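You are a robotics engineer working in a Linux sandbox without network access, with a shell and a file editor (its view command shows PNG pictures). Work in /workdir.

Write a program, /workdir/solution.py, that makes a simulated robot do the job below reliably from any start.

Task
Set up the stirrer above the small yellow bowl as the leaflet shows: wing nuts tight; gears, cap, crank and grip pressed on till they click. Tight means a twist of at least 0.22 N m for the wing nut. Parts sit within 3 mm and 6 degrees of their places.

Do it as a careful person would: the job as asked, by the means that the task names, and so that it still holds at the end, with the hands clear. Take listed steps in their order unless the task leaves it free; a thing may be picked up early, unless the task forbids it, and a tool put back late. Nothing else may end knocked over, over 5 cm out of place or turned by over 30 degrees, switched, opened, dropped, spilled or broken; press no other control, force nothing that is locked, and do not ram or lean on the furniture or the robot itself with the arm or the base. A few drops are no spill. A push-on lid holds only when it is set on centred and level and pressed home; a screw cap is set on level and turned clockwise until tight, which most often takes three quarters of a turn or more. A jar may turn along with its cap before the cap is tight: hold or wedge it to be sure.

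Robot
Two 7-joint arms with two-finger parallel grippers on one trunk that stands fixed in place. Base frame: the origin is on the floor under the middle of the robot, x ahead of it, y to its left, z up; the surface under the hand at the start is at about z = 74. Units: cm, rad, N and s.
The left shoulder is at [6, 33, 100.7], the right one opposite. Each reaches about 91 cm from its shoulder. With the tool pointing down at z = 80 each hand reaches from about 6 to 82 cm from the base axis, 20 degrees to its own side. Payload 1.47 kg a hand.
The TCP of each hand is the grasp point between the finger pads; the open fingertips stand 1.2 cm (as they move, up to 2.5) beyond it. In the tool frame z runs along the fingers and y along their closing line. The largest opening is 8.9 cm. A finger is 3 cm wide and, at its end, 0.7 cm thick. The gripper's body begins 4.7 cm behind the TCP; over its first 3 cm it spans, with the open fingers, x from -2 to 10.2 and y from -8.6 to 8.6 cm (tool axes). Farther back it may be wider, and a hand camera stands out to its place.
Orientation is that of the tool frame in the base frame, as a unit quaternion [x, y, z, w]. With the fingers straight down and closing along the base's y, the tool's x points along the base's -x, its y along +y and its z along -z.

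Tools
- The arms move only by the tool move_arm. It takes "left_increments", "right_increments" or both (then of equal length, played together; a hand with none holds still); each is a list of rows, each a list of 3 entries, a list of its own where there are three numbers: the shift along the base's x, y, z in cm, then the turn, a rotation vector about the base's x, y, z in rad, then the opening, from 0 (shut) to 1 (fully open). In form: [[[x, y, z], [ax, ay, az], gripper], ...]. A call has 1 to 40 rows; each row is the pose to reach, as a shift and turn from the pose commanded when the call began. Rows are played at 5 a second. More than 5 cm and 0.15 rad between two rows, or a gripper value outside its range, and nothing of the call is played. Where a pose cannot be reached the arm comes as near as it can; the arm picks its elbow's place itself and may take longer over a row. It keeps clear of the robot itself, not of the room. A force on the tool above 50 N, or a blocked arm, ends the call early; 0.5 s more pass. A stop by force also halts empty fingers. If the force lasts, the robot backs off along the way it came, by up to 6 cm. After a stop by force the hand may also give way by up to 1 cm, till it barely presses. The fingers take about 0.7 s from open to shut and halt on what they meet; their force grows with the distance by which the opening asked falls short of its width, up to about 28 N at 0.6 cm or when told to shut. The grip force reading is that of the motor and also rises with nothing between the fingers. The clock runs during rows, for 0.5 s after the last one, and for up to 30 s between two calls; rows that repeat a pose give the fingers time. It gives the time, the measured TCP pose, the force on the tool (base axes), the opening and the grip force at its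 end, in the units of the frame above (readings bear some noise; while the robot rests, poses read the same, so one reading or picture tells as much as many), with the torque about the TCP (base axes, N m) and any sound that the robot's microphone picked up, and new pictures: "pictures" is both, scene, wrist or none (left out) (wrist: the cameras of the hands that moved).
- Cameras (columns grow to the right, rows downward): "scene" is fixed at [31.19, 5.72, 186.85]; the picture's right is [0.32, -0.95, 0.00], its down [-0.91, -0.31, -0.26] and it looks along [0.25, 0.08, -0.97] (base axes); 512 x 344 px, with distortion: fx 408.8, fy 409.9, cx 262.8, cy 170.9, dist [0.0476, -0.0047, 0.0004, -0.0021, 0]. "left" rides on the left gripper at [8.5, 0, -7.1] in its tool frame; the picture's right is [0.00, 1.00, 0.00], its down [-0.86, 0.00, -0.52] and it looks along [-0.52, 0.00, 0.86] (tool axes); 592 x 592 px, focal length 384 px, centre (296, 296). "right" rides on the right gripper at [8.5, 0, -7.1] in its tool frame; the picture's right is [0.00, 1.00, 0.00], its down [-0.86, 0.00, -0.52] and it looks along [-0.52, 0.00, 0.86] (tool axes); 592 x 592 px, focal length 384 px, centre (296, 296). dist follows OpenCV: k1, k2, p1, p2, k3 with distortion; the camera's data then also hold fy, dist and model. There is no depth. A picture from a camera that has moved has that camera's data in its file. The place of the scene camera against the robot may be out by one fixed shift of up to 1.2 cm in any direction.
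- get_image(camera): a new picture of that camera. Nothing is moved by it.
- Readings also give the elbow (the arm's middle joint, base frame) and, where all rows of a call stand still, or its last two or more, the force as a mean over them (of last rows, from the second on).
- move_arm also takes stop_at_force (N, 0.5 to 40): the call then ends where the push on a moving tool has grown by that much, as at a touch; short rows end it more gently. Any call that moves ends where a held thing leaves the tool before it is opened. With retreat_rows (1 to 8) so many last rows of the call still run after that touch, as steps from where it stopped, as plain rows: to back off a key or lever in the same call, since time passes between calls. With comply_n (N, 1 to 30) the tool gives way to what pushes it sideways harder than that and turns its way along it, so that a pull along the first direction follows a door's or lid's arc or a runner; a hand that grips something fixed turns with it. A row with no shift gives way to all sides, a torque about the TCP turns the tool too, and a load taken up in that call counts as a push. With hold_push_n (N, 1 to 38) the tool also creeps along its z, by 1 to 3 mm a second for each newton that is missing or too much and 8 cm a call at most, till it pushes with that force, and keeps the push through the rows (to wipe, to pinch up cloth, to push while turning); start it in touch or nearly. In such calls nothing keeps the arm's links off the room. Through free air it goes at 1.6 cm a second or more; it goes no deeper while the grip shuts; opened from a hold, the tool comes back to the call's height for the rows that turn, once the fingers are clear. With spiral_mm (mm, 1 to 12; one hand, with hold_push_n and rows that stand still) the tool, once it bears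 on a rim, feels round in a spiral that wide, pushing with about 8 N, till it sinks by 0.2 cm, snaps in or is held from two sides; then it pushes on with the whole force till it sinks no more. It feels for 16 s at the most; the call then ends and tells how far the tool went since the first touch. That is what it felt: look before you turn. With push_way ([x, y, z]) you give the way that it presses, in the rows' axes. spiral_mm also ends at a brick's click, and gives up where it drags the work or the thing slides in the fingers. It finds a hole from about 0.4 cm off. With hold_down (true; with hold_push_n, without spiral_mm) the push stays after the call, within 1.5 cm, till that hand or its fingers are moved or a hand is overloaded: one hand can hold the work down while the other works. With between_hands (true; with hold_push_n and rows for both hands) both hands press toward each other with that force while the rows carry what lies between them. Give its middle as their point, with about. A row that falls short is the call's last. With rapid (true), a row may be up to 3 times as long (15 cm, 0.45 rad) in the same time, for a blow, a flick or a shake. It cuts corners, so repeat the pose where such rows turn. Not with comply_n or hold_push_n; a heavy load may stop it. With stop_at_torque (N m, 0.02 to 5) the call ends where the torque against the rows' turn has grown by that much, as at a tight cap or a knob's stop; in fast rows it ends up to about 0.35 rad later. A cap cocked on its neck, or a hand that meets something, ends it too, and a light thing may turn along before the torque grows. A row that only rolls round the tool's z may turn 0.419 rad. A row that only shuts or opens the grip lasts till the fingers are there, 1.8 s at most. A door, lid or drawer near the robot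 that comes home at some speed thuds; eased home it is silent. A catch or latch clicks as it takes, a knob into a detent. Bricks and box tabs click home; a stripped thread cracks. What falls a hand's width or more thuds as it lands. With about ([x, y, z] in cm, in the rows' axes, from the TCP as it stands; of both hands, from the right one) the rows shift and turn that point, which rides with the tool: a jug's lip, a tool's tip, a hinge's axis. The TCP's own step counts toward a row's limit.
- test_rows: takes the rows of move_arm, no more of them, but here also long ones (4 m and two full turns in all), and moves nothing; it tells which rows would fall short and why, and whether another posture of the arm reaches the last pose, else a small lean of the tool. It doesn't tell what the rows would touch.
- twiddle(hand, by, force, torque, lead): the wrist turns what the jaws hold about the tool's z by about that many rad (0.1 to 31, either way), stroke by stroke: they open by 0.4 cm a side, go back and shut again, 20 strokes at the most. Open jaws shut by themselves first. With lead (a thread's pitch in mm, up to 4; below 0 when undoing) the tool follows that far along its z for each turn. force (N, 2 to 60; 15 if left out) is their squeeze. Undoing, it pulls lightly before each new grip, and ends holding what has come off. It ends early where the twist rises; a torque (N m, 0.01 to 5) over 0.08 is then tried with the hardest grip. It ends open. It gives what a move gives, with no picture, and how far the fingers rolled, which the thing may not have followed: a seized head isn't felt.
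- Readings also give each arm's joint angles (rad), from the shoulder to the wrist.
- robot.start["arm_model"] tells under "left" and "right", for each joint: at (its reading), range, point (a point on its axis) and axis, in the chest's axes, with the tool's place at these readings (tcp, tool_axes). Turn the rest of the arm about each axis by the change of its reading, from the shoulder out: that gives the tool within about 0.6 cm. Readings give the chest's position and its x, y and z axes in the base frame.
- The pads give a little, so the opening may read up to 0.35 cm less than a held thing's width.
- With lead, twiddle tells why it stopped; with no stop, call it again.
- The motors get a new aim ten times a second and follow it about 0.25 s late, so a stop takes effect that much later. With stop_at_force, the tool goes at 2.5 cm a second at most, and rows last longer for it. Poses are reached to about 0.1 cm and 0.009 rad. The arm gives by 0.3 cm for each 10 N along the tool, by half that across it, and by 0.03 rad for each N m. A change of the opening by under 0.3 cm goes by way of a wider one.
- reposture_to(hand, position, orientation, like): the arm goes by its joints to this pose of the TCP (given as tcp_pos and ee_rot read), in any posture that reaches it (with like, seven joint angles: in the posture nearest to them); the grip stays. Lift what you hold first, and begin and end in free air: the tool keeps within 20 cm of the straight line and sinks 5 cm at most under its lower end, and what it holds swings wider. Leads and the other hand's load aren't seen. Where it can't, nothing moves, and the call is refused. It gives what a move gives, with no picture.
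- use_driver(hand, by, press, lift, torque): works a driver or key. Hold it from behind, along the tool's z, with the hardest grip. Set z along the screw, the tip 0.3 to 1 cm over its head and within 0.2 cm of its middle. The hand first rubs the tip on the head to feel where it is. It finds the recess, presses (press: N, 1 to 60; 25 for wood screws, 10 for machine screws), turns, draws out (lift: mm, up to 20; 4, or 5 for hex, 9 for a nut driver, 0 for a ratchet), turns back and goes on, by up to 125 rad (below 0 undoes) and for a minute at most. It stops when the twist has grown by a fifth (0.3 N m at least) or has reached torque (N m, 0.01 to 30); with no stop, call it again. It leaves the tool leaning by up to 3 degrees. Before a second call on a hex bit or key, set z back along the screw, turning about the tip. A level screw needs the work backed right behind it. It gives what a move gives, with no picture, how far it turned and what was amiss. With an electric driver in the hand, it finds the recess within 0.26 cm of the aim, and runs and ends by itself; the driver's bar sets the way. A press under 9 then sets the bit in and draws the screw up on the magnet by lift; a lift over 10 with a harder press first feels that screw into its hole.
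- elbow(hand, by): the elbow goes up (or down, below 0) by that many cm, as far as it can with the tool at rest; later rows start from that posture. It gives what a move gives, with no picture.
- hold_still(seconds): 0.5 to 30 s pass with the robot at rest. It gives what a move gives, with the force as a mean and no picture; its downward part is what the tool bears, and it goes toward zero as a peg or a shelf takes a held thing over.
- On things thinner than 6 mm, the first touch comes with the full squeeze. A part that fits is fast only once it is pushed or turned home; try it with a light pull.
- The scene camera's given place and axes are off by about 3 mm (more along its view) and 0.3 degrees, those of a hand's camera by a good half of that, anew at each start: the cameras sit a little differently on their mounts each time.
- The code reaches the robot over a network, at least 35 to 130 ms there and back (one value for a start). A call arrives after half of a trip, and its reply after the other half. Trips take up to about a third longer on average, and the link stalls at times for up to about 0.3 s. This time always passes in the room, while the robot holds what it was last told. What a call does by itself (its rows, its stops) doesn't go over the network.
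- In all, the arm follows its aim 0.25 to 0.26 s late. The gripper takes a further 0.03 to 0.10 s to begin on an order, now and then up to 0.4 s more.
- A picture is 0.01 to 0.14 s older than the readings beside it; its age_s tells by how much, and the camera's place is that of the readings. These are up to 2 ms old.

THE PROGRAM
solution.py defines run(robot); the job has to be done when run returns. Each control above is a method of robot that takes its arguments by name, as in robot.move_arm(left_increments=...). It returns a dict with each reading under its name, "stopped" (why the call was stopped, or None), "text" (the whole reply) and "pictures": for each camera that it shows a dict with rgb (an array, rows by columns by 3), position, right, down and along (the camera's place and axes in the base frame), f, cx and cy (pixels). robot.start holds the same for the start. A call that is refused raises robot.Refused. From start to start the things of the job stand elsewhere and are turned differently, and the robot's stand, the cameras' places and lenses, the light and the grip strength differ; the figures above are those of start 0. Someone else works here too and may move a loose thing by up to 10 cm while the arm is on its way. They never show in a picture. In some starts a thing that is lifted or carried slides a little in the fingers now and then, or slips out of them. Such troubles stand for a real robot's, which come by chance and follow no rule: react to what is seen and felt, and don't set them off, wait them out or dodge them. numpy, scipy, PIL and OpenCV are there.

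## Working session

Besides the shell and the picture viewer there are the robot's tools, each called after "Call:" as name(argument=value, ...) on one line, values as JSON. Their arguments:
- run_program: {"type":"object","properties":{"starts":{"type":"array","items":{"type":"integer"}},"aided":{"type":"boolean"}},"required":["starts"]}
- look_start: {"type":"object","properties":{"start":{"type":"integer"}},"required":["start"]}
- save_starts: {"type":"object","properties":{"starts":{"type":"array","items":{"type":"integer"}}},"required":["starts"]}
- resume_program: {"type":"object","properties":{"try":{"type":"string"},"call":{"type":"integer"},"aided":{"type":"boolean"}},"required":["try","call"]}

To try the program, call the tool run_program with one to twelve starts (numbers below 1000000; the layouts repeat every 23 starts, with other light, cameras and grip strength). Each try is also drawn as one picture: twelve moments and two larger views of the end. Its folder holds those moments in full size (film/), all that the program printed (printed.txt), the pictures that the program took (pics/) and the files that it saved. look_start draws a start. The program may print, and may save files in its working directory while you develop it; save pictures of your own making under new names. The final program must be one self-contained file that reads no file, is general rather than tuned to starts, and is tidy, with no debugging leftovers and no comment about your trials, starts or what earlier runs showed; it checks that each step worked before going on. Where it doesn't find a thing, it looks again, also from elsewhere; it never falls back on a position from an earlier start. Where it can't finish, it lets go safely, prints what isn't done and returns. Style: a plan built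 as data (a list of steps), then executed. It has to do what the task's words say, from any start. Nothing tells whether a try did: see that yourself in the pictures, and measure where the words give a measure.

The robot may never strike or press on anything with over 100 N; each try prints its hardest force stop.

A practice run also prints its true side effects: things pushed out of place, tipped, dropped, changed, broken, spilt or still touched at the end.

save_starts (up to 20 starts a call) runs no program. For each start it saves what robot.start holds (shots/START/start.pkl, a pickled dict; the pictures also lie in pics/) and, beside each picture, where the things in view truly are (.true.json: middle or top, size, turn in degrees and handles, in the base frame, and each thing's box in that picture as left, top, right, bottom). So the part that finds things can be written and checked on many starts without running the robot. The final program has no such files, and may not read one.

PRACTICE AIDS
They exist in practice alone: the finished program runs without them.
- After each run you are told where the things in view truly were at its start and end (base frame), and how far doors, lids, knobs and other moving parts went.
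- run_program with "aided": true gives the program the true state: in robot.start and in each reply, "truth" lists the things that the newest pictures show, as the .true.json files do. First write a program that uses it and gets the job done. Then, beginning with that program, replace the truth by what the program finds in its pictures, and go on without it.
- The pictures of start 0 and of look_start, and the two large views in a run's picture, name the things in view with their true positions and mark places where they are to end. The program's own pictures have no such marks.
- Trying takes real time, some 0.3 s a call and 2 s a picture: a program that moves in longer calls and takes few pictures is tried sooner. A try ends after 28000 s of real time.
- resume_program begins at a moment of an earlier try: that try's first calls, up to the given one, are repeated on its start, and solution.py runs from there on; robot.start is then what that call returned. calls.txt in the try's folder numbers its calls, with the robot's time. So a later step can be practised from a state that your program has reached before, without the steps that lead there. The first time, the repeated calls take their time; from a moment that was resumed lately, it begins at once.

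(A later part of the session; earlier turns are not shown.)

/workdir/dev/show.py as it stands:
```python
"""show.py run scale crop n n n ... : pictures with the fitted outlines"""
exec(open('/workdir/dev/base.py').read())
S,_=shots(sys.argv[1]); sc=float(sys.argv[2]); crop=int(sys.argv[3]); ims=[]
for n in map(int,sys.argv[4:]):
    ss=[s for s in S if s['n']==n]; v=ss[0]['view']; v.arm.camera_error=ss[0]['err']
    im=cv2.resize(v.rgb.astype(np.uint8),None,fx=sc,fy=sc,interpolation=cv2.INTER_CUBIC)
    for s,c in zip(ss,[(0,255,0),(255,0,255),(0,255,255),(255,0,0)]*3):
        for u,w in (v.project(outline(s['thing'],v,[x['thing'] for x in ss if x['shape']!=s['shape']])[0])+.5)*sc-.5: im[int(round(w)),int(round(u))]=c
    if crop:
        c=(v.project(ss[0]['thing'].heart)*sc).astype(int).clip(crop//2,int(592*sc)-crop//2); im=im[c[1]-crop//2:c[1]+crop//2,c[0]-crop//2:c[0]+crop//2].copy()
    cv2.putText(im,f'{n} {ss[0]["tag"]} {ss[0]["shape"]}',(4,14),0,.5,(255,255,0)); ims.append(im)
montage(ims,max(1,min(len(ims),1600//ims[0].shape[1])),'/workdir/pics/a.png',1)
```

View /workdir/pics/a.png

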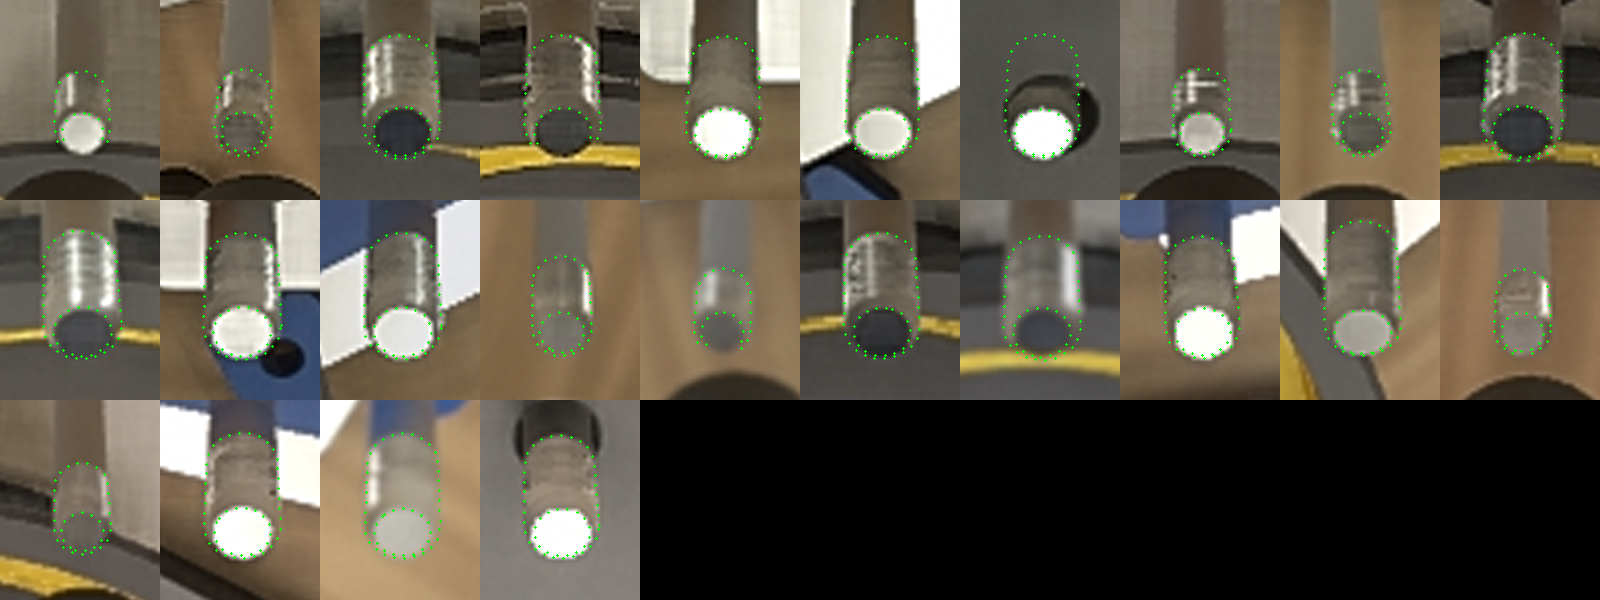

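```bash
cd /workdir; python - <<'E'
def sub(path,old,new,count=1):
    s=open(path).read(); assert old in s,(path,old); open(path,'w').write(s.replace(old,new,count))
sub('src/40_arm.py','''"click" in str(reply.get("heard", ""))''','''"click" in reply["text"].partition("heard:")[2]''')
E
dev/build.sh
```

```text
(no output)
```

Call:
run_program(starts=[7,10])

```text
start 7: the program ran to its end; ended at 64 s after 32 calls; force stops 0; side effects: none; picture: runs/011_start7/film.png
truly, at the start (base frame, cm): stirrer base middle [49.5, 15.7, 81.7], turned -87.0 degrees; small folding bowl middle [39.9, 48.5, 78.1], turned -1.0 degrees; stirrer bridge middle [33.2, 14.3, 74.6], turned -103.0 degrees; red beater middle [59.8, 58.6, 75.7], turned -59.0 degrees; long pillar middle [64.1, 12.1, 78.1], turned 70.0 degrees; rim clamp middle [62.4, 28.3, 74.5], turned -28.0 degrees; short spacer middle [65.5, -13.9, 75.1], turned -37.0 degrees; white beater middle [64.0, 44.4, 75.7], turned 33.0 degrees; long pillar middle [62.1, 0.4, 78.1], turned 85.0 degrees; rim clamp middle [33.3, -33.6, 74.5], turned 168.0 degrees; short spacer middle [44.1, -5.3, 75.1], turned 130.0 degrees; wing nut middle [64.7, -4.0, 75.1], turned 1.0 degrees; wing nut middle [44.4, -15.1, 75.1], turned -63.0 degrees; beater gear middle [41.1, -24.0, 75.0], turned 18.0 degrees; beater gear middle [31.9, -19.0, 75.0], turned -4.0 degrees; spindle cap middle [36.0, -12.6, 74.7], turned 120.0 degrees
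truly, at the end (base frame, cm): stirrer base middle [49.5, 15.7, 81.7], turned -87.0 degrees; small folding bowl middle [36.5, 42.0, 78.1], turned -1.0 degrees; stirrer bridge middle [33.2, 14.3, 74.6], turned -103.0 degrees; red beater middle [59.8, 58.6, 75.7], turned -59.0 degrees; long pillar middle [64.1, 12.1, 78.1], turned 70.0 degrees; short spacer middle [65.5, -13.9, 75.1], turned -37.0 degrees; white beater middle [64.0, 44.4, 75.7], turned 33.0 degrees; long pillar middle [62.1, 0.4, 78.1], turned 85.0 degrees; rim clamp middle [33.3, -33.6, 74.5], turned 168.0 degrees; short spacer middle [44.1, -5.3, 75.1], turned 130.0 degrees; beater gear middle [41.1, -24.0, 75.0], turned 18.0 degrees; beater gear middle [31.9, -19.0, 75.0], turned -4.0 degrees; spindle cap middle [36.0, -12.6, 74.7], turned 120.0 degrees
bowl Trouble('the bowl slipped out')

start 10: the program ran to its end; ended at 746 s after 485 calls; force stops 0; side effects: st nut0 is still touched; picture: runs/011_start10/film.png
truly, at the start (base frame, cm): stirrer base middle [50.3, 17.1, 81.7], turned -86.0 degrees; small folding bowl middle [41.3, 53.2, 78.1], turned 92.0 degrees; stirrer bridge middle [36.3, 17.9, 74.6], turned -89.0 degrees; red beater middle [30.0, 37.8, 75.7], turned -19.0 degrees; long pillar middle [30.7, -22.4, 78.1], turned -166.0 degrees; rim clamp middle [27.8, -4.9, 74.5], turned 78.0 degrees; short spacer middle [49.7, -14.7, 75.1], turned -85.0 degrees; white beater middle [64.0, 52.5, 75.7], turned -149.0 degrees; long pillar middle [74.3, -16.6, 78.1], turned -145.0 degrees; rim clamp middle [43.9, -2.2, 74.5], turned 155.0 degrees; short spacer middle [42.4, -28.1, 75.1], turned -36.0 degrees; wing nut middle [37.1, -31.9, 75.1], turned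 151.0 degrees; wing nut middle [44.9, -9.2, 75.1], turned 147.0 degrees; beater gear middle [30.4, -13.9, 75.0], turned 131.0 degrees; beater gear middle [49.0, -32.8, 75.0], turned 84.0 degrees; spindle cap middle [50.5, -4.7, 74.7], turned -23.0 degrees
truly, at the end (base frame, cm): stirrer base middle [50.2, 17.0, 81.7], turned -87.0 degrees; small folding bowl middle [50.2, 17.1, 79.5], turned 48.0 degrees; stirrer bridge middle [50.1, 16.9, 87.3], turned -87.0 degrees; red beater middle [30.0, 37.8, 75.7], turned -19.0 degrees; long pillar middle [49.5, 29.8, 79.5], turned 176.0 degrees; rim clamp middle [50.8, 5.5, 84.0], turned 93.0 degrees; white beater middle [64.0, 52.5, 75.7], turned -149.0 degrees; long pillar middle [50.9, 4.2, 79.5], turned -115.0 degrees; rim clamp middle [49.5, 28.4, 84.0], turned -87.0 degrees; short spacer middle [50.8, 4.2, 85.6], turned -14.0 degrees; wing nut middle [50.9, 4.2, 89.7], turned 70.0 degrees; wing nut middle [49.4, 29.8, 89.0], turned 138.0 degrees; spindle cap middle [50.5, -4.7, 74.7], turned -23.0 degrees; leaflet middle [75.5, 9.4, 87.3], turned -92.0 degrees
right wing nut Trouble('the nut does not get tight')
```

```bash
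cd /workdir; cut -c1-170 runs/011_start7/log.txt; cut -c1-150 runs/011_start10/log.txt | head -150
```

```text
    1 keys {"left joints allow a turn about the tool's z of": '[0.349, -5.934]'}
    2 keys {"right joints allow a turn about the tool's z of": '[5.934, -1.396]'}
   31 survey 21 ['[-0.18 0.03 0.04][-0.0 -0.0 0.1]', '[0.01 -0.06 0.16][-0.1 -0.0 0.1]']
   31 == cp00 call 22 bowl
   31    route bowl left direct=True cost 0.27 steep 0.30 open 3.3 at [40.0 48.5 74.0]
   56    hover bowl d[-0.07 -0.06 -0.00][-0.0 -0.0 -0.0] edge 0.66 #1
   62 keys {'left_mean force': '[0.14, 0.13, 0.05]', 'right_mean force': '[0.0, 0.03, 0.04]'}
   62    closed bowl w 0.00 F[0.1 0.1 0.1] T[-0.02 0.00 -0.01] j7 0.09
   62    anchor bowl d[-0.06 -0.06 0.02][0.3 -0.2 0.0] edge 0.06 #2
   64 !! .py", line 1503, in run
    try: w.perform(step)
         ~~~~~~~~~^^^^^^
  File "solution.py", line 1408, in perform
    self.take(route, part)
    ~~~~~~~~~^^^^^^^^^^^^^
  File "solution.py", line 1272, in take
    arm.check_way()
    ~~~~~~~~~~~~~^^
  File "solution.py", line 822, in check_way
    raise Trouble(f"the {self.held.shape.name} slipped out")
<run_path>.Trouble: the bowl slipped out

    1 keys {"left joints allow a turn about the tool's z of": '[0.349, -5.76]'}
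    2 keys {"right joints allow a turn about the tool's z of": '[5.76, -1.222]'}
   31 survey 21 ['[0.02 0.04 0.00][0.0 0.2 0.0]', '[-0.13 -0.02 0.16][0.1 -0.1 0.1]']
   31 == cp00 call 22 bowl
   31    route bowl left direct=True cost 0.27 steep 0.30 open 3.3 at [41.4 53.2 74.0]
   53    hover bowl d[-0.05 -0.07 -0.00][0.0 0.1 -0.0] edge 0.70 #1
   60 keys {'left_mean force': '[-0.3, 0.24, 0.52]', 'right_mean force': '[0.1, 0.11, 0.14]'}
   60    closed bowl w 1.16 F[-0.3 0.2 0.5] T[0.10 -0.09 0.08] j7 0.00
   60    anchor bowl d[0.07 -0.13 -0.00][-0.3 -0.4 -0.0] edge 0.54 #2
   69    held bowl d[-0.38 -0.07 -0.39][0.0 3.5 0.0] edge 0.75 #3
   69    carrier tips d[-0.02 -0.01 -0.00][-0.0 -0.0 -0.0] edge 0.26 #3
   72    above bowl d[0.03 0.10 0.07][0.1 -0.1 -0.1] w 1.16 F[-0.2 -1.2 -1.7] T[-0.08 0.14 0.03] j7 0.12
   76    sunk bowl d[0.03 0.06 0.09][0.1 -0.3 -0.2] w 1.16 F[-1.1 0.4 1.6] T[-0.03 -0.02 -0.03] j7 0.18
   80    mounted bowl d[-0.01 0.10 -0.04][-0.1 0.0 -0.0] edge 0.64 #4
   80    carrier tips d[0.00 0.00 0.00][0.0 0.0 0.0] edge 0.00 #4
   80 == cp01 call 44 left pillar
   80    route pillar left direct=True cost 0.14 steep 0.00 open 4.2 at [30.7 -22.4 74.0]
   82    hover pillar d[0.00 0.00 0.00][-0.0 -0.0 0.0] edge 0.86 col 0.88 #5
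   90    closed pillar w 2.12 F[-0.1 0.1 0.1] T[0.00 0.04 -0.01] j7 0.10
   90    anchor pillar d[-0.03 -0.06 -0.00][-0.1 0.5 -0.0] edge 0.87 col 0.93 #6
   96    held pillar d[0.05 0.03 0.02][0.1 0.1 -0.0] edge 0.89 col 0.92 #7
   96    carrier tips d[0.01 -0.00 -0.00][-0.0 0.0 -0.0] edge 0.33 #7
   99    above pillar d[0.04 0.00 -0.04][0.0 -0.3 -0.2] w 2.12 F[0.4 -0.2 0.0] T[0.00 -0.03 0.02] j7 -1.17
  108    sunk pillar d[0.04 0.04 0.89][-0.0 -0.1 -0.2] w 2.12 F[-0.6 -0.1 0.1] T[0.00 0.07 0.01] j7 -1.18
  112    mounted pillar d[0.06 0.04 0.01][-0.0 0.0 -0.0] edge 0.75 col 0.88 #8
  112    carrier tips d[0.00 0.00 -0.00][-0.0 0.0 -0.0] edge 0.44 #8
  112 == cp02 call 64 right pillar
  112    route pillar right direct=True cost 0.35 steep 0.20 open 4.2 at [74.3 -16.6 74.0]
  118    hover pillar d[-0.01 -0.02 -0.00][0.0 -0.0 0.0] edge 0.79 col 0.89 #9
  126    closed pillar w 2.14 F[0.1 -0.1 0.0] T[0.00 0.03 0.01] j7 2.06
  126    anchor pillar d[-0.02 0.02 -0.00][0.0 -0.2 -0.0] edge 0.81 col 0.93 #10
  132    held pillar d[-0.06 0.13 0.01][0.0 0.1 -0.0] edge 0.82 col 0.90 #11
  132    carrier tips d[-0.03 0.02 -0.00][-0.0 -0.0 -0.0] edge 0.55 #11
  135    above pillar d[0.03 0.00 0.07][-0.1 -0.1 0.1] w 2.14 F[-0.1 0.3 0.9] T[-0.01 -0.01 -0.02] j7 2.06
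  139 keys {'stopped in row 15 (right hand)': 'the force on the tool changed by as much as was asked; the c'}
  139       ~ row 15 : force | 
  139    sunk pillar d[0.07 0.00 12.50][-0.1 -0.1 0.1] w 2.14 F[0.2 0.1 -1.3] T[-0.03 0.01 -0.01] j7 2.05
  145    sunk pillar d[0.06 -0.00 1.04][0.0 -0.1 0.1] w 2.14 F[0.0 0.6 -0.5] T[0.01 0.02 -0.01] j7 2.00
  149    mounted pillar d[0.06 0.02 -0.01][0.0 0.0 0.0] edge 0.81 col 0.83 #12
  149    carrier tips d[0.02 -0.00 -0.00][-0.0 0.0 -0.0] edge 0.51 #12
  149 == cp03 call 86 left rim clamp
  149    route rim clamp left direct=True cost 0.21 steep 0.00 open 4.6 at [45.2 -2.8 74.0]
  158    hover rim clamp d[-0.01 -0.01 -0.00][-0.0 -0.0 -0.3] edge 0.68 col 0.84 #13
  165    closed rim clamp w 2.59 F[0.2 0.0 0.2] T[-0.04 -0.01 0.04] j7 0.31
  165    anchor rim clamp d[-0.01 0.02 0.00][-0.0 -0.0 0.3] edge 0.68 col 0.48 #14
  171    held rim clamp d[0.03 -0.06 -0.01][0.2 -0.0 0.2] edge 0.81 col 0.95 #15
  171    carrier tips d[0.03 0.01 -0.00][-0.0 0.0 -0.0] edge 0.44 #15
  174    above rim clamp d[0.02 0.03 -0.03][0.3 -0.2 -0.1] w 2.59 F[-0.8 -0.9 -0.1] T[0.00 -0.03 0.00] j7 1.72
  178 keys {'stopped in row 14 (left hand)': 'the force on the tool changed by as much as was asked; the c'}
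  178       ~ row 14 : force | 
  178    sunk rim clamp d[0.03 -0.02 4.39][0.3 -0.2 -0.1] w 2.59 F[-0.7 0.2 -0.2] T[0.00 0.05 0.04] j7 1.72
  179 keys {'stopped in row 2 (left hand)': 'the force on the tool changed by as much as was asked; the c'}
  179       ~ row 2 : force | 
  179    sunk rim clamp d[0.01 -0.01 4.35][0.3 -0.2 -0.1] w 2.59 F[-1.4 0.0 0.5] T[0.01 0.01 -0.03] j7 1.72
  188 keys {'the left tool went since the first touch': '[-0.16, -0.13, 0.03]', 'stopped in row 3 (left hand)': 'it sank and bears again, or is held f
  188       ~ row 3 : it sank and bears again, or is held from two sides | the left tool went since the first touch: [-0.16, -0.13, 0.03]
  188    spiral rim clamp d[-0.12 -0.08 -0.01][0.0 -0.7 0.8] w 2.59 F[-1.5 -0.3 5.2] T[-0.03 -0.03 -0.04] j7 1.74
  192    mounted rim clamp d[-0.07 -0.07 0.00][0.0 -0.0 0.3] edge 0.83 col 0.74 #16
  192    carrier tips d[-0.01 -0.00 -0.00][0.0 -0.0 -0.0] edge 0.57 #16
  192 == cp04 call 109 right rim clamp
  192    route rim clamp left direct=True cost 0.26 steep 0.00 open 4.6 at [27.5 -6.2 74.0]
  196    hover rim clamp d[0.00 -0.01 -0.00][-0.0 0.0 0.2] edge 0.84 col 0.89 #17
  203    closed rim clamp w 2.61 F[-0.1 0.3 -0.1] T[0.03 -0.07 0.04] j7 -0.71
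  203    anchor rim clamp d[0.04 0.00 -0.00][-0.3 0.1 -0.0] edge 0.74 col 0.93 #18
  208    held rim clamp d[-0.01 -0.03 0.04][-0.6 -0.0 -0.1] edge 0.75 col 0.92 #19
  208    carrier tips d[0.01 -0.00 -0.00][-0.0 0.0 -0.0] edge 0.53 #19
  211    above rim clamp d[0.01 0.10 -0.00][0.4 0.3 -0.1] w 2.61 F[-0.3 -0.7 0.6] T[-0.01 0.02 -0.02] j7 -0.93
  215       ~ row 14 : force | 
  215    sunk rim clamp d[0.07 0.08 4.39][0.4 0.3 -0.1] w 2.61 F[-0.5 -0.2 1.0] T[0.00 -0.01 0.03] j7 -0.93
  216       ~ row 2 : force | 
  216    sunk rim clamp d[0.07 0.07 4.39][0.4 0.3 -0.1] w 2.61 F[0.0 0.2 0.5] T[-0.02 0.03 0.00] j7 -0.93
  223       ~ row 3 : it sank and bears again, or is held from two sides | the left tool went since the first touch: [-0.12, -0.02, -4.43]
  223    spiral rim clamp d[-0.00 -0.00 -0.05][-0.1 -0.2 -0.2] w 2.61 F[-1.0 0.6 4.0] T[0.03 -0.01 0.02] j7 -0.93
  227    mounted rim clamp d[-0.02 -0.00 -0.01][0.0 0.0 0.0] edge 0.86 col 0.74 #20
  227    carrier tips d[-0.01 0.00 -0.00][0.0 -0.0 0.0] edge 0.54 #20
  227 == cp05 call 131 left spacer
  227    route spacer left direct=True cost 0.07 steep 0.00 open 4.2 at [49.8 -14.7 74.0]
  229    hover spacer d[-0.01 0.04 0.00][-0.0 -0.0 -0.0] edge 0.83 col 0.80 #21
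  236    closed spacer w 2.04 F[-0.1 0.0 -0.2] T[0.01 0.00 0.00] j7 -0.24
  236    anchor spacer d[0.04 -0.00 0.00][-0.0 -0.0 -0.0] edge 0.74 col 0.80 #22
  242    held spacer d[0.05 -0.07 0.03][0.0 0.2 0.0] edge 0.74 col 0.89 #23
  242    carrier tips d[-0.00 -0.02 -0.00][0.0 0.0 0.0] edge 0.54 #23
  247    above spacer d[0.09 0.01 -0.05][0.2 0.3 -0.0] w 2.04 F[0.2 -0.1 -0.2] T[0.02 -0.01 -0.03] j7 -0.11
  252    sunk spacer d[0.03 0.05 -0.04][0.1 0.2 -0.0] w 2.04 F[-0.8 0.0 1.1] T[-0.02 0.04 -0.04] j7 -0.12
  256    mounted spacer d[0.05 0.02 -0.01][-0.1 0.0 -0.0] edge 0.65 col 0.85 #24
  256    carrier tips d[0.00 0.00 -0.00][-0.0 0.0 -0.0] edge 0.61 #24
  256 == cp06 call 151 right spacer
  256    route spacer right direct=True cost 0.10 steep 0.00 open 4.2 at [42.5 -28.1 74.0]
  260    hover spacer d[-0.07 -0.01 0.00][0.0 -0.0 0.0] edge 0.79 col 0.79 #25
  267    closed spacer w 2.18 F[0.0 -0.0 -0.1] T[0.00 0.00 0.02] j7 -0.06
  267    anchor spacer d[0.03 -0.02 -0.00][0.0 -0.0 0.0] edge 0.76 col 0.69 #26
  271    held spacer d[-0.04 0.01 -0.02][0.1 -0.2 0.0] edge 0.86 col 0.94 #27
  271    carrier tips d[-0.01 0.01 -0.00][-0.0 -0.0 -0.0] edge 0.48 #27
  274    above spacer d[0.01 0.00 -0.04][0.3 -0.0 0.0] w 2.18 F[0.3 0.2 0.4] T[-0.02 -0.02 -0.01] j7 0.09
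  277 keys {'stopped in row 8 (right hand)': 'the force on the tool changed by as much as was asked; the c'}
  277       ~ row 8 : force | 
  277    sunk spacer d[0.08 -0.08 4.73][0.3 0.1 0.0] w 2.18 F[0.1 0.1 0.9] T[0.00 -0.01 -0.01] j7 0.09
  278 keys {'stopped in row 4 (right hand)': 'the force on the tool changed by as much as was asked; the c'}
  278       ~ row 4 : force | 
  278    sunk spacer d[0.10 -0.05 4.71][0.3 -0.0 0.0] w 2.18 F[-0.5 -0.5 0.7] T[0.03 0.00 -0.02] j7 0.09
  281 keys {'the right tool went since the first touch': '[-0.07, -0.06, -1.33]', 'stopped in row 3 (right hand)': 'it sank and bears again, or is hel
  281       ~ row 3 : it sank and bears again, or is held from two sides | the right tool went since the first touch: [-0.07, -0.06, -1.33]
  281    spiral spacer d[0.03 -0.10 3.41][0.5 -0.1 -0.1] w 2.18 F[-2.0 0.5 3.8] T[-0.03 0.02 -0.01] j7 0.09
  282 keys {'stopped in row 2 (right hand)': 'the force on the tool changed by as much as was asked; the c'}
  282       ~ row 2 : force | 
  282    sunk spacer d[0.04 -0.09 3.41][0.5 -0.1 -0.1] w 2.18 F[-0.7 0.0 1.1] T[0.01 0.00 -0.01] j7 0.09
  289       ~ row 3 : it sank and bears again, or is held from two sides | the right tool went since the first touch: [-0.1, 0.14, -3.43]
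  289    spiral spacer d[-0.03 0.04 -0.04][0.1 -0.3 -0.1] w 2.18 F[-1.1 -0.9 4.5] T[0.00 0.02 -0.01] j7 0.10
  292    mounted spacer d[-0.04 0.07 -0.01][-0.0 -0.0 -0.0] edge 0.73 col 0.82 #28
  292    carrier tips d[-0.00 0.02 -0.00][-0.0 -0.0 -0.0] edge 0.52 #28
  292 == cp07 call 175 bridge
  292    route bridge left direct=True cost 0.39 steep 0.20 open 7.2 at [36.3 17.9 74.0]
  298    hover bridge d[-0.01 -0.03 -0.00][0.0 0.0 0.0] edge 0.81 #29
  305    closed bridge w 5.17 F[-0.3 0.2 0.2] T[0.12 0.00 -0.02] j7 1.27
  305    anchor bridge d[0.05 -0.03 0.01][-0.0 0.0 0.1] edge 0.75 #30
  310    held bridge d[-0.02 -0.01 0.02][-0.1 0.0 -0.0] edge 0.74 #31
  310    carrier tips d[0.00 -0.04 0.00][0.0 0.0 0.0] edge 0.72 #31
  314    above bridge d[-0.05 0.02 -0.02][0.1 -0.2 -0.1] w 5.17 F[0.3 -0.3 -1.4] T[0.13 0.01 -0.02] j7 1.57
  318 keys {'stopped in row 15 (left hand)': 'the force on the tool changed by as much as was asked; the c'}
  318       ~ row 15 : force | 
  318    sunk bridge d[0.08 -0.11 1.20][0.1 -0.2 -0.1] w 5.17 F[-0.2 0.0 -0.5] T[0.21 0.01 -0.05] j7 1.56
  319       ~ row 3 : force | 
  319    sunk bridge d[0.07 -0.10 1.20][0.1 -0.2 -0.1] w 5.17 F[-0.2 -0.1 0.3] T[0.17 0.03 -0.01] j7 1.56
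  327       ~ row 3 : it sank and bears again, or is held from two sides | the left tool went since the first touch: [-0.17, 0.01, 0.02]
  327    spiral bridge d[-0.05 -0.09 0.01][0.0 -1.0 0.1] w 5.17 F[-1.5 1.0 5.2] T[0.05 0.02 -0.01] j7 1.55
  331    mounted bridge d[-0.07 -0.02 -0.02][0.1 -0.0 0.0] edge 0.79 #32
  331    carrier tips d[0.00 0.02 -0.00][-0.0 0.0 -0.0] edge 0.42 #32
  331 == cp08 call 198 left wing nut
  331    route wing nut left direct=True cost 0.11 steep 0.00 open 3.8 at [44.9 -9.2 74.0]
  335    hover wing nut d[-0.04 -0.01 0.00][-0.0 0.0 0.6] edge 0.62 col 0.66 #33
  342    closed wing nut w 1.83 F[-0.4 0.1 0.2] T[0.00 0.00 0.00] j7 0.27
  342    anchor wing nut d[0.01 -0.00 0.00][-0.0 -0.0 -0.1] edge 0.63 col 0.62 #34
  348    held wing nut d[0.04 0.01 0.05][-0.2 -1.1 -0.1] edge 0.72 col 0.61 #35
  348    carrier tips d[0.01 -0.01 -0.00][0.0 0.0 0.0] edge 0.54 #35
  353    above wing nut d[-0.04 0.02 0.10][0.2 -0.2 -0.2] w 1.83 F[0.2 -0.2 -0.1] T[-0.03 0.02 -0.01] j7 -0.12
  355 keys {'stopped in row 8 (left hand)': 'the force on the tool changed by as much as was asked; the c'}
  355       ~ row 8 : force | 
  355    sunk wing nut d[-0.02 -0.00 0.68][0.2 -0.2 -0.2] w 1.83 F[0.2 1.4 0.9] T[-0.02 0.03 0.05] j7 -0.12
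  360    stroke wing nut d[-0.06 -0.04 0.65][-0.2 -0.4 -107.9] w 1.83 F[-3.4 -2.4 1.4] T[-0.04 -0.01 -0.01] j7 -2.01
  369    regrip wing nut d[0.00 0.00 0.65][0.1 0.0 -107.9] w 1.81 F[-0.1 -0.1 0.1] T[0.00 -0.04 0.06] j7 1.12
  374    stroke wing nut d[-0.13 0.02 0.59][0.1 0.5 73.2] w 1.81 F[-4.1 0.6 4.4] T[-0.05 0.14 0.02] j7 -1.98
  383    regrip wing nut d[0.00 0.00 0.59][-0.1 -0.0 73.2] w 1.84 F[0.7 -0.2 -0.1] T[0.00 0.01 -0.02] j7 1.15
  388    stroke wing nut d[-0.14 0.04 0.51][-0.3 0.3 -107.0] w 1.84 F[-3.8 -0.7 2.0] T[0.00 0.08 0.04] j7 -1.98
  396    regrip wing nut d[0.00 0.00 0.51][0.1 0.0 -107.0] w 1.78 F[-0.2 0.2 0.5] T[0.01 0.01 -0.01] j7 1.15
  402    stroke wing nut d[-0.12 0.05 0.44][0.5 0.2 72.9] w 1.78 F[-1.6 2.4 0.7] T[0.00 -0.01 0.03] j7 -1.98
  410    regrip wing nut d[0.00 0.00 0.44][-0.1 -0.0 72.9] w 1.79 F[0.2 -0.1 0.1] T[0.00 0.04 -0.01] j7 1.15
  415    stroke wing nut d[-0.12 0.05 0.38][0.0 0.4 -107.1] w 1.79 F[-3.2 1.6 3.3] T[-0.03 0.02 0.02] j7 -1.98
  424    regrip wing nut d[0.00 0.00 0.38][0.1 0.0 -107.1] w 1.80 F[-1.5 0.8 0.2] T[0.03 0.04 -0.01] j7 1.14
  429    stroke wing nut d[-0.10 0.02 0.30][0.5 0.3 73.2] w 1.80 F[-6.0 3.4 2.7] T[0.12 0.08 0.04] j7 -1.98
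  437    regrip wing nut d[0.00 0.00 0.30][-0.1 -0.0 73.2] w 1.77 F[0.5 -0.2 -0.2] T[0.00 -0.01 0.02] j7 1.15
```

```bash
cd /workdir; sed -i 's/^    if new: log.*/    STATE["keys"]|=new/' dev/x_trace.py; grep -v keys runs/011_start10/log.txt | cut -c1-150 | awk '$1>=437' | grep -v regrip | head -70; cat runs/011_start7/calls.txt | tail -11;  python dev/show.py 011_start7 0.8 0 1 2
```

```text
  444    stroke wing nut d[-0.08 0.04 0.21][-0.2 0.5 -106.4] w 1.77 F[-4.9 2.1 3.2] T[-0.02 -0.02 0.03] j7 -1.97
  459    stroke wing nut d[-0.15 -0.13 0.11][0.5 0.7 74.0] w 1.67 F[-7.2 0.2 3.3] T[0.00 -0.02 0.05] j7 -1.96
  475    stroke wing nut d[-0.07 0.10 0.04][-0.1 0.2 -105.8] w 1.69 F[-3.0 2.2 2.8] T[0.02 0.03 0.03] j7 -1.96
  490    stroke wing nut d[-0.05 0.04 -0.03][0.2 0.2 74.0] w 1.66 F[-3.1 0.9 2.6] T[-0.02 -0.07 0.02] j7 -1.96
  505    stroke wing nut d[-0.06 0.04 -0.09][-0.2 0.5 -106.0] w 1.68 F[-1.7 1.8 2.9] T[0.03 -0.04 0.04] j7 -1.96
  520    stroke wing nut d[-0.05 0.06 -0.16][0.1 0.1 73.9] w 1.65 F[-3.5 2.5 2.6] T[0.00 0.02 0.05] j7 -1.97
  534       ~ row 23 : the torque grew by the amount asked | 
  534    stroke wing nut d[-0.06 0.05 -0.20][-0.0 0.2 -52.6] w 1.67 F[-0.8 0.2 -0.2] T[0.02 0.00 -0.15] j7 -1.04
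  538    mounted wing nut d[0.03 0.02 0.02][0.0 -0.0 3.1] edge 0.29 col 0.48 #36
  538    carrier tips d[0.01 0.03 0.00][-0.0 0.0 -0.0] edge 0.34 #36
  538 == cp09 call 303 right wing nut
  538    route wing nut right direct=True cost 0.11 steep 0.00 open 3.8 at [37.1 -31.9 74.0]
  542    hover wing nut d[-0.07 0.00 0.00][0.0 -0.0 -1.0] edge 0.59 col 0.69 #37
  549    closed wing nut w 1.81 F[0.2 0.1 0.1] T[-0.01 -0.01 0.00] j7 0.53
  549    anchor wing nut d[-0.01 -0.01 0.00][0.0 -0.0 0.5] edge 0.56 col 0.73 #38
  554    held wing nut d[-0.01 0.03 -0.01][0.7 -1.1 -0.4] edge 0.62 col 0.55 #39
  554    carrier tips d[-0.01 0.03 -0.00][-0.0 -0.0 -0.0] edge 0.57 #39
  557    above wing nut d[0.01 -0.03 0.07][-0.5 -0.0 -0.1] w 1.81 F[0.1 0.7 -0.8] T[0.04 0.03 -0.01] j7 0.12
  560       ~ row 8 : force | 
  560    sunk wing nut d[-0.02 -0.06 0.73][-0.5 0.1 -0.1] w 1.81 F[-0.4 -0.3 -0.9] T[-0.02 0.05 0.02] j7 0.12
  565    stroke wing nut d[-0.03 0.00 0.69][-0.1 0.5 -121.1] w 1.81 F[-2.4 2.1 1.6] T[-0.03 0.02 0.01] j7 2.13
  576    stroke wing nut d[0.03 -0.03 0.67][-0.1 0.2 173.5] w 1.83 F[0.0 -2.4 2.9] T[0.01 0.04 0.05] j7 0.23
  589    stroke wing nut d[-0.01 0.00 0.69][0.0 0.1 -144.1] w 1.82 F[-0.4 1.5 2.8] T[-0.01 -0.06 -0.03] j7 -3.08
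  592       ~  | right hand out of reach, approached as far as the arm can: row 1 (row 1: joint 7 at its end (1 is at the shoulder); short by 0.0 cm a
  593       ~  | right hand out of reach, approached as far as the arm can: row 1 (row 1: joint 7 at its end (1 is at the shoulder); short by 0.0 cm a
  594       ~  | right hand out of reach, approached as far as the arm can: row 1 (row 1: joint 7 at its end (1 is at the shoulder); short by 0.1 cm a
  594       ~  | right hand out of reach, approached as far as the arm can: row 1 (row 1: joint 7 at its end (1 is at the shoulder); short by 0.1 cm a
  597       ~  | right hand out of reach, approached as far as the arm can: row 1 (row 1: joint 7 at its end (1 is at the shoulder); short by 0.0 cm a
  597    stroke wing nut d[-0.00 0.00 0.69][0.2 0.0 -144.1] w 1.80 F[2.2 -0.2 -0.1] T[-0.01 -0.05 0.01] j7 -3.06
  599       ~  | right hand out of reach, approached as far as the arm can: row 1 (row 1: joint 7 at its end (1 is at the shoulder); short by 0.0 cm a
  600       ~  | right hand out of reach, approached as far as the arm can: row 1 (row 1: joint 7 at its end (1 is at the shoulder); short by 0.0 cm a
  601       ~  | right hand out of reach, approached as far as the arm can: row 1 (row 1: joint 7 at its end (1 is at the shoulder); short by 0.0 cm a
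  602       ~  | right hand out of reach, approached as far as the arm can: row 1 (row 1: joint 7 at its end (1 is at the shoulder); short by 0.1 cm a
  604       ~  | right hand out of reach, approached as far as the arm can: row 1 (row 1: joint 7 at its end (1 is at the shoulder); short by 0.0 cm a
  604    stroke wing nut d[-0.00 0.00 0.69][0.2 0.0 -144.1] w 1.78 F[3.3 -0.3 -0.2] T[-0.02 0.00 -0.01] j7 -3.06
  606       ~  | right hand out of reach, approached as far as the arm can: row 1 (row 1: joint 7 at its end (1 is at the shoulder); short by 0.1 cm a
  607       ~  | right hand out of reach, approached as far as the arm can: row 1 (row 1: joint 7 at its end (1 is at the shoulder); short by 0.0 cm a
  608       ~  | right hand out of reach, approached as far as the arm can: row 1 (row 1: joint 7 at its end (1 is at the shoulder); short by 0.0 cm a
  608       ~  | right hand out of reach, approached as far as the arm can: row 1 (row 1: joint 7 at its end (1 is at the shoulder); short by 0.0 cm a
  611       ~  | right hand out of reach, approached as far as the arm can: row 1 (row 1: joint 7 at its end (1 is at the shoulder); short by 0.0 cm a
  611    stroke wing nut d[0.00 0.00 0.69][0.3 0.1 -144.2] w 1.82 F[3.8 -0.8 0.7] T[-0.03 -0.14 -0.01] j7 -3.06
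  614       ~  | right hand out of reach, approached as far as the arm can: row 1 (row 1: joint 7 at its end (1 is at the shoulder); short by 0.1 cm a
  614       ~  | right hand out of reach, approached as far as the arm can: row 1 (row 1: joint 7 at its end (1 is at the shoulder); short by 0.0 cm a
  615       ~  | right hand out of reach, approached as far as the arm can: row 1 (row 1: joint 7 at its end (1 is at the shoulder); short by 0.0 cm a
  616       ~  | right hand out of reach, approached as far as the arm can: row 1 (row 1: joint 7 at its end (1 is at the shoulder); short by 0.0 cm a
  618       ~  | right hand out of reach, approached as far as the arm can: row 1 (row 1: joint 7 at its end (1 is at the shoulder); short by 0.0 cm a
  618    stroke wing nut d[-0.00 0.00 0.69][0.2 0.0 -144.2] w 1.80 F[1.2 0.5 0.0] T[0.00 0.04 -0.01] j7 -3.06
  621       ~  | right hand out of reach, approached as far as the arm can: row 1 (row 1: joint 7 at its end (1 is at the shoulder); short by 0.1 cm a
  621       ~  | right hand out of reach, approached as far as the arm can: row 1 (row 1: joint 7 at its end (1 is at the shoulder); short by 0.0 cm a
  622       ~  | right hand out of reach, approached as far as the arm can: row 1 (row 1: joint 7 at its end (1 is at the shoulder); short by 0.0 cm a
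  623       ~  | right hand out of reach, approached as far as the arm can: row 1 (row 1: joint 7 at its end (1 is at the shoulder); short by 0.0 cm a
  625       ~  | right hand out of reach, approached as far as the arm can: row 1 (row 1: joint 7 at its end (1 is at the shoulder); short by 0.0 cm a
  625    stroke wing nut d[-0.00 0.00 0.69][0.2 0.0 -144.2] w 1.81 F[0.2 -0.3 0.7] T[-0.01 0.00 0.01] j7 -3.06
  628       ~  | right hand out of reach, approached as far as the arm can: row 1 (row 1: joint 7 at its end (1 is at the shoulder); short by 0.1 cm a
  628       ~  | right hand out of reach, approached as far as the arm can: row 1 (row 1: joint 7 at its end (1 is at the shoulder); short by 0.0 cm a
  629       ~  | right hand out of reach, approached as far as the arm can: row 1 (row 1: joint 7 at its end (1 is at the shoulder); short by 0.0 cm a
  630       ~  | right hand out of reach, approached as far as the arm can: row 1 (row 1: joint 7 at its end (1 is at the shoulder); short by 0.1 cm a
  632       ~  | right hand out of reach, approached as far as the arm can: row 1 (row 1: joint 7 at its end (1 is at the shoulder); short by 0.0 cm a
  632    stroke wing nut d[-0.00 0.00 0.69][0.2 0.0 -144.2] w 1.82 F[1.2 -1.8 0.3] T[0.01 0.00 0.06] j7 -3.06
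  635       ~  | right hand out of reach, approached as far as the arm can: row 1 (row 1: joint 7 at its end (1 is at the shoulder); short by 0.1 cm a
  636       ~  | right hand out of reach, approached as far as the arm can: row 1 (row 1: joint 7 at its end (1 is at the shoulder); short by 0.0 cm a
  636       ~  | right hand out of reach, approached as far as the arm can: row 1 (row 1: joint 7 at its end (1 is at the shoulder); short by 0.0 cm a
  637       ~  | right hand out of reach, approached as far as the arm can: row 1 (row 1: joint 7 at its end (1 is at the shoulder); short by 0.0 cm a
  640       ~  | right hand out of reach, approached as far as the arm can: row 1 (row 1: joint 7 at its end (1 is at the shoulder); short by 0.0 cm a
  640    stroke wing nut d[-0.00 0.00 0.69][0.2 0.0 -144.2] w 1.82 F[1.1 -1.0 0.8] T[0.00 -0.02 -0.03] j7 -3.06
  642       ~  | right hand out of reach, approached as far as the arm can: row 1 (row 1: joint 7 at its end (1 is at the shoulder); short by 0.0 cm a
  643       ~  | right hand out of reach, approached as far as the arm can: row 1 (row 1: joint 7 at its end (1 is at the shoulder); short by 0.0 cm a
  644       ~  | right hand out of reach, approached as far as the arm can: row 1 (row 1: joint 7 at its end (1 is at the shoulder); short by 0.0 cm a
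  644       ~  | right hand out of reach, approached as far as the arm can: row 1 (row 1: joint 7 at its end (1 is at the shoulder); short by 0.0 cm a
  647       ~  | right hand out of reach, approached as far as the arm can: row 1 (row 1: joint 7 at its end (1 is at the shoulder); short by 0.0 cm a
22 31.2 s get_image
23 53.8 s reposture_to
24 55.5 s reposture_to
25 55.6 s get_image
26 56.8 s move_arm
27 57.7 s move_arm
28 58.6 s move_arm
29 60.9 s move_arm
30 62.2 s move_arm
31 62.3 s get_image
32 64.1 s move_arm
```

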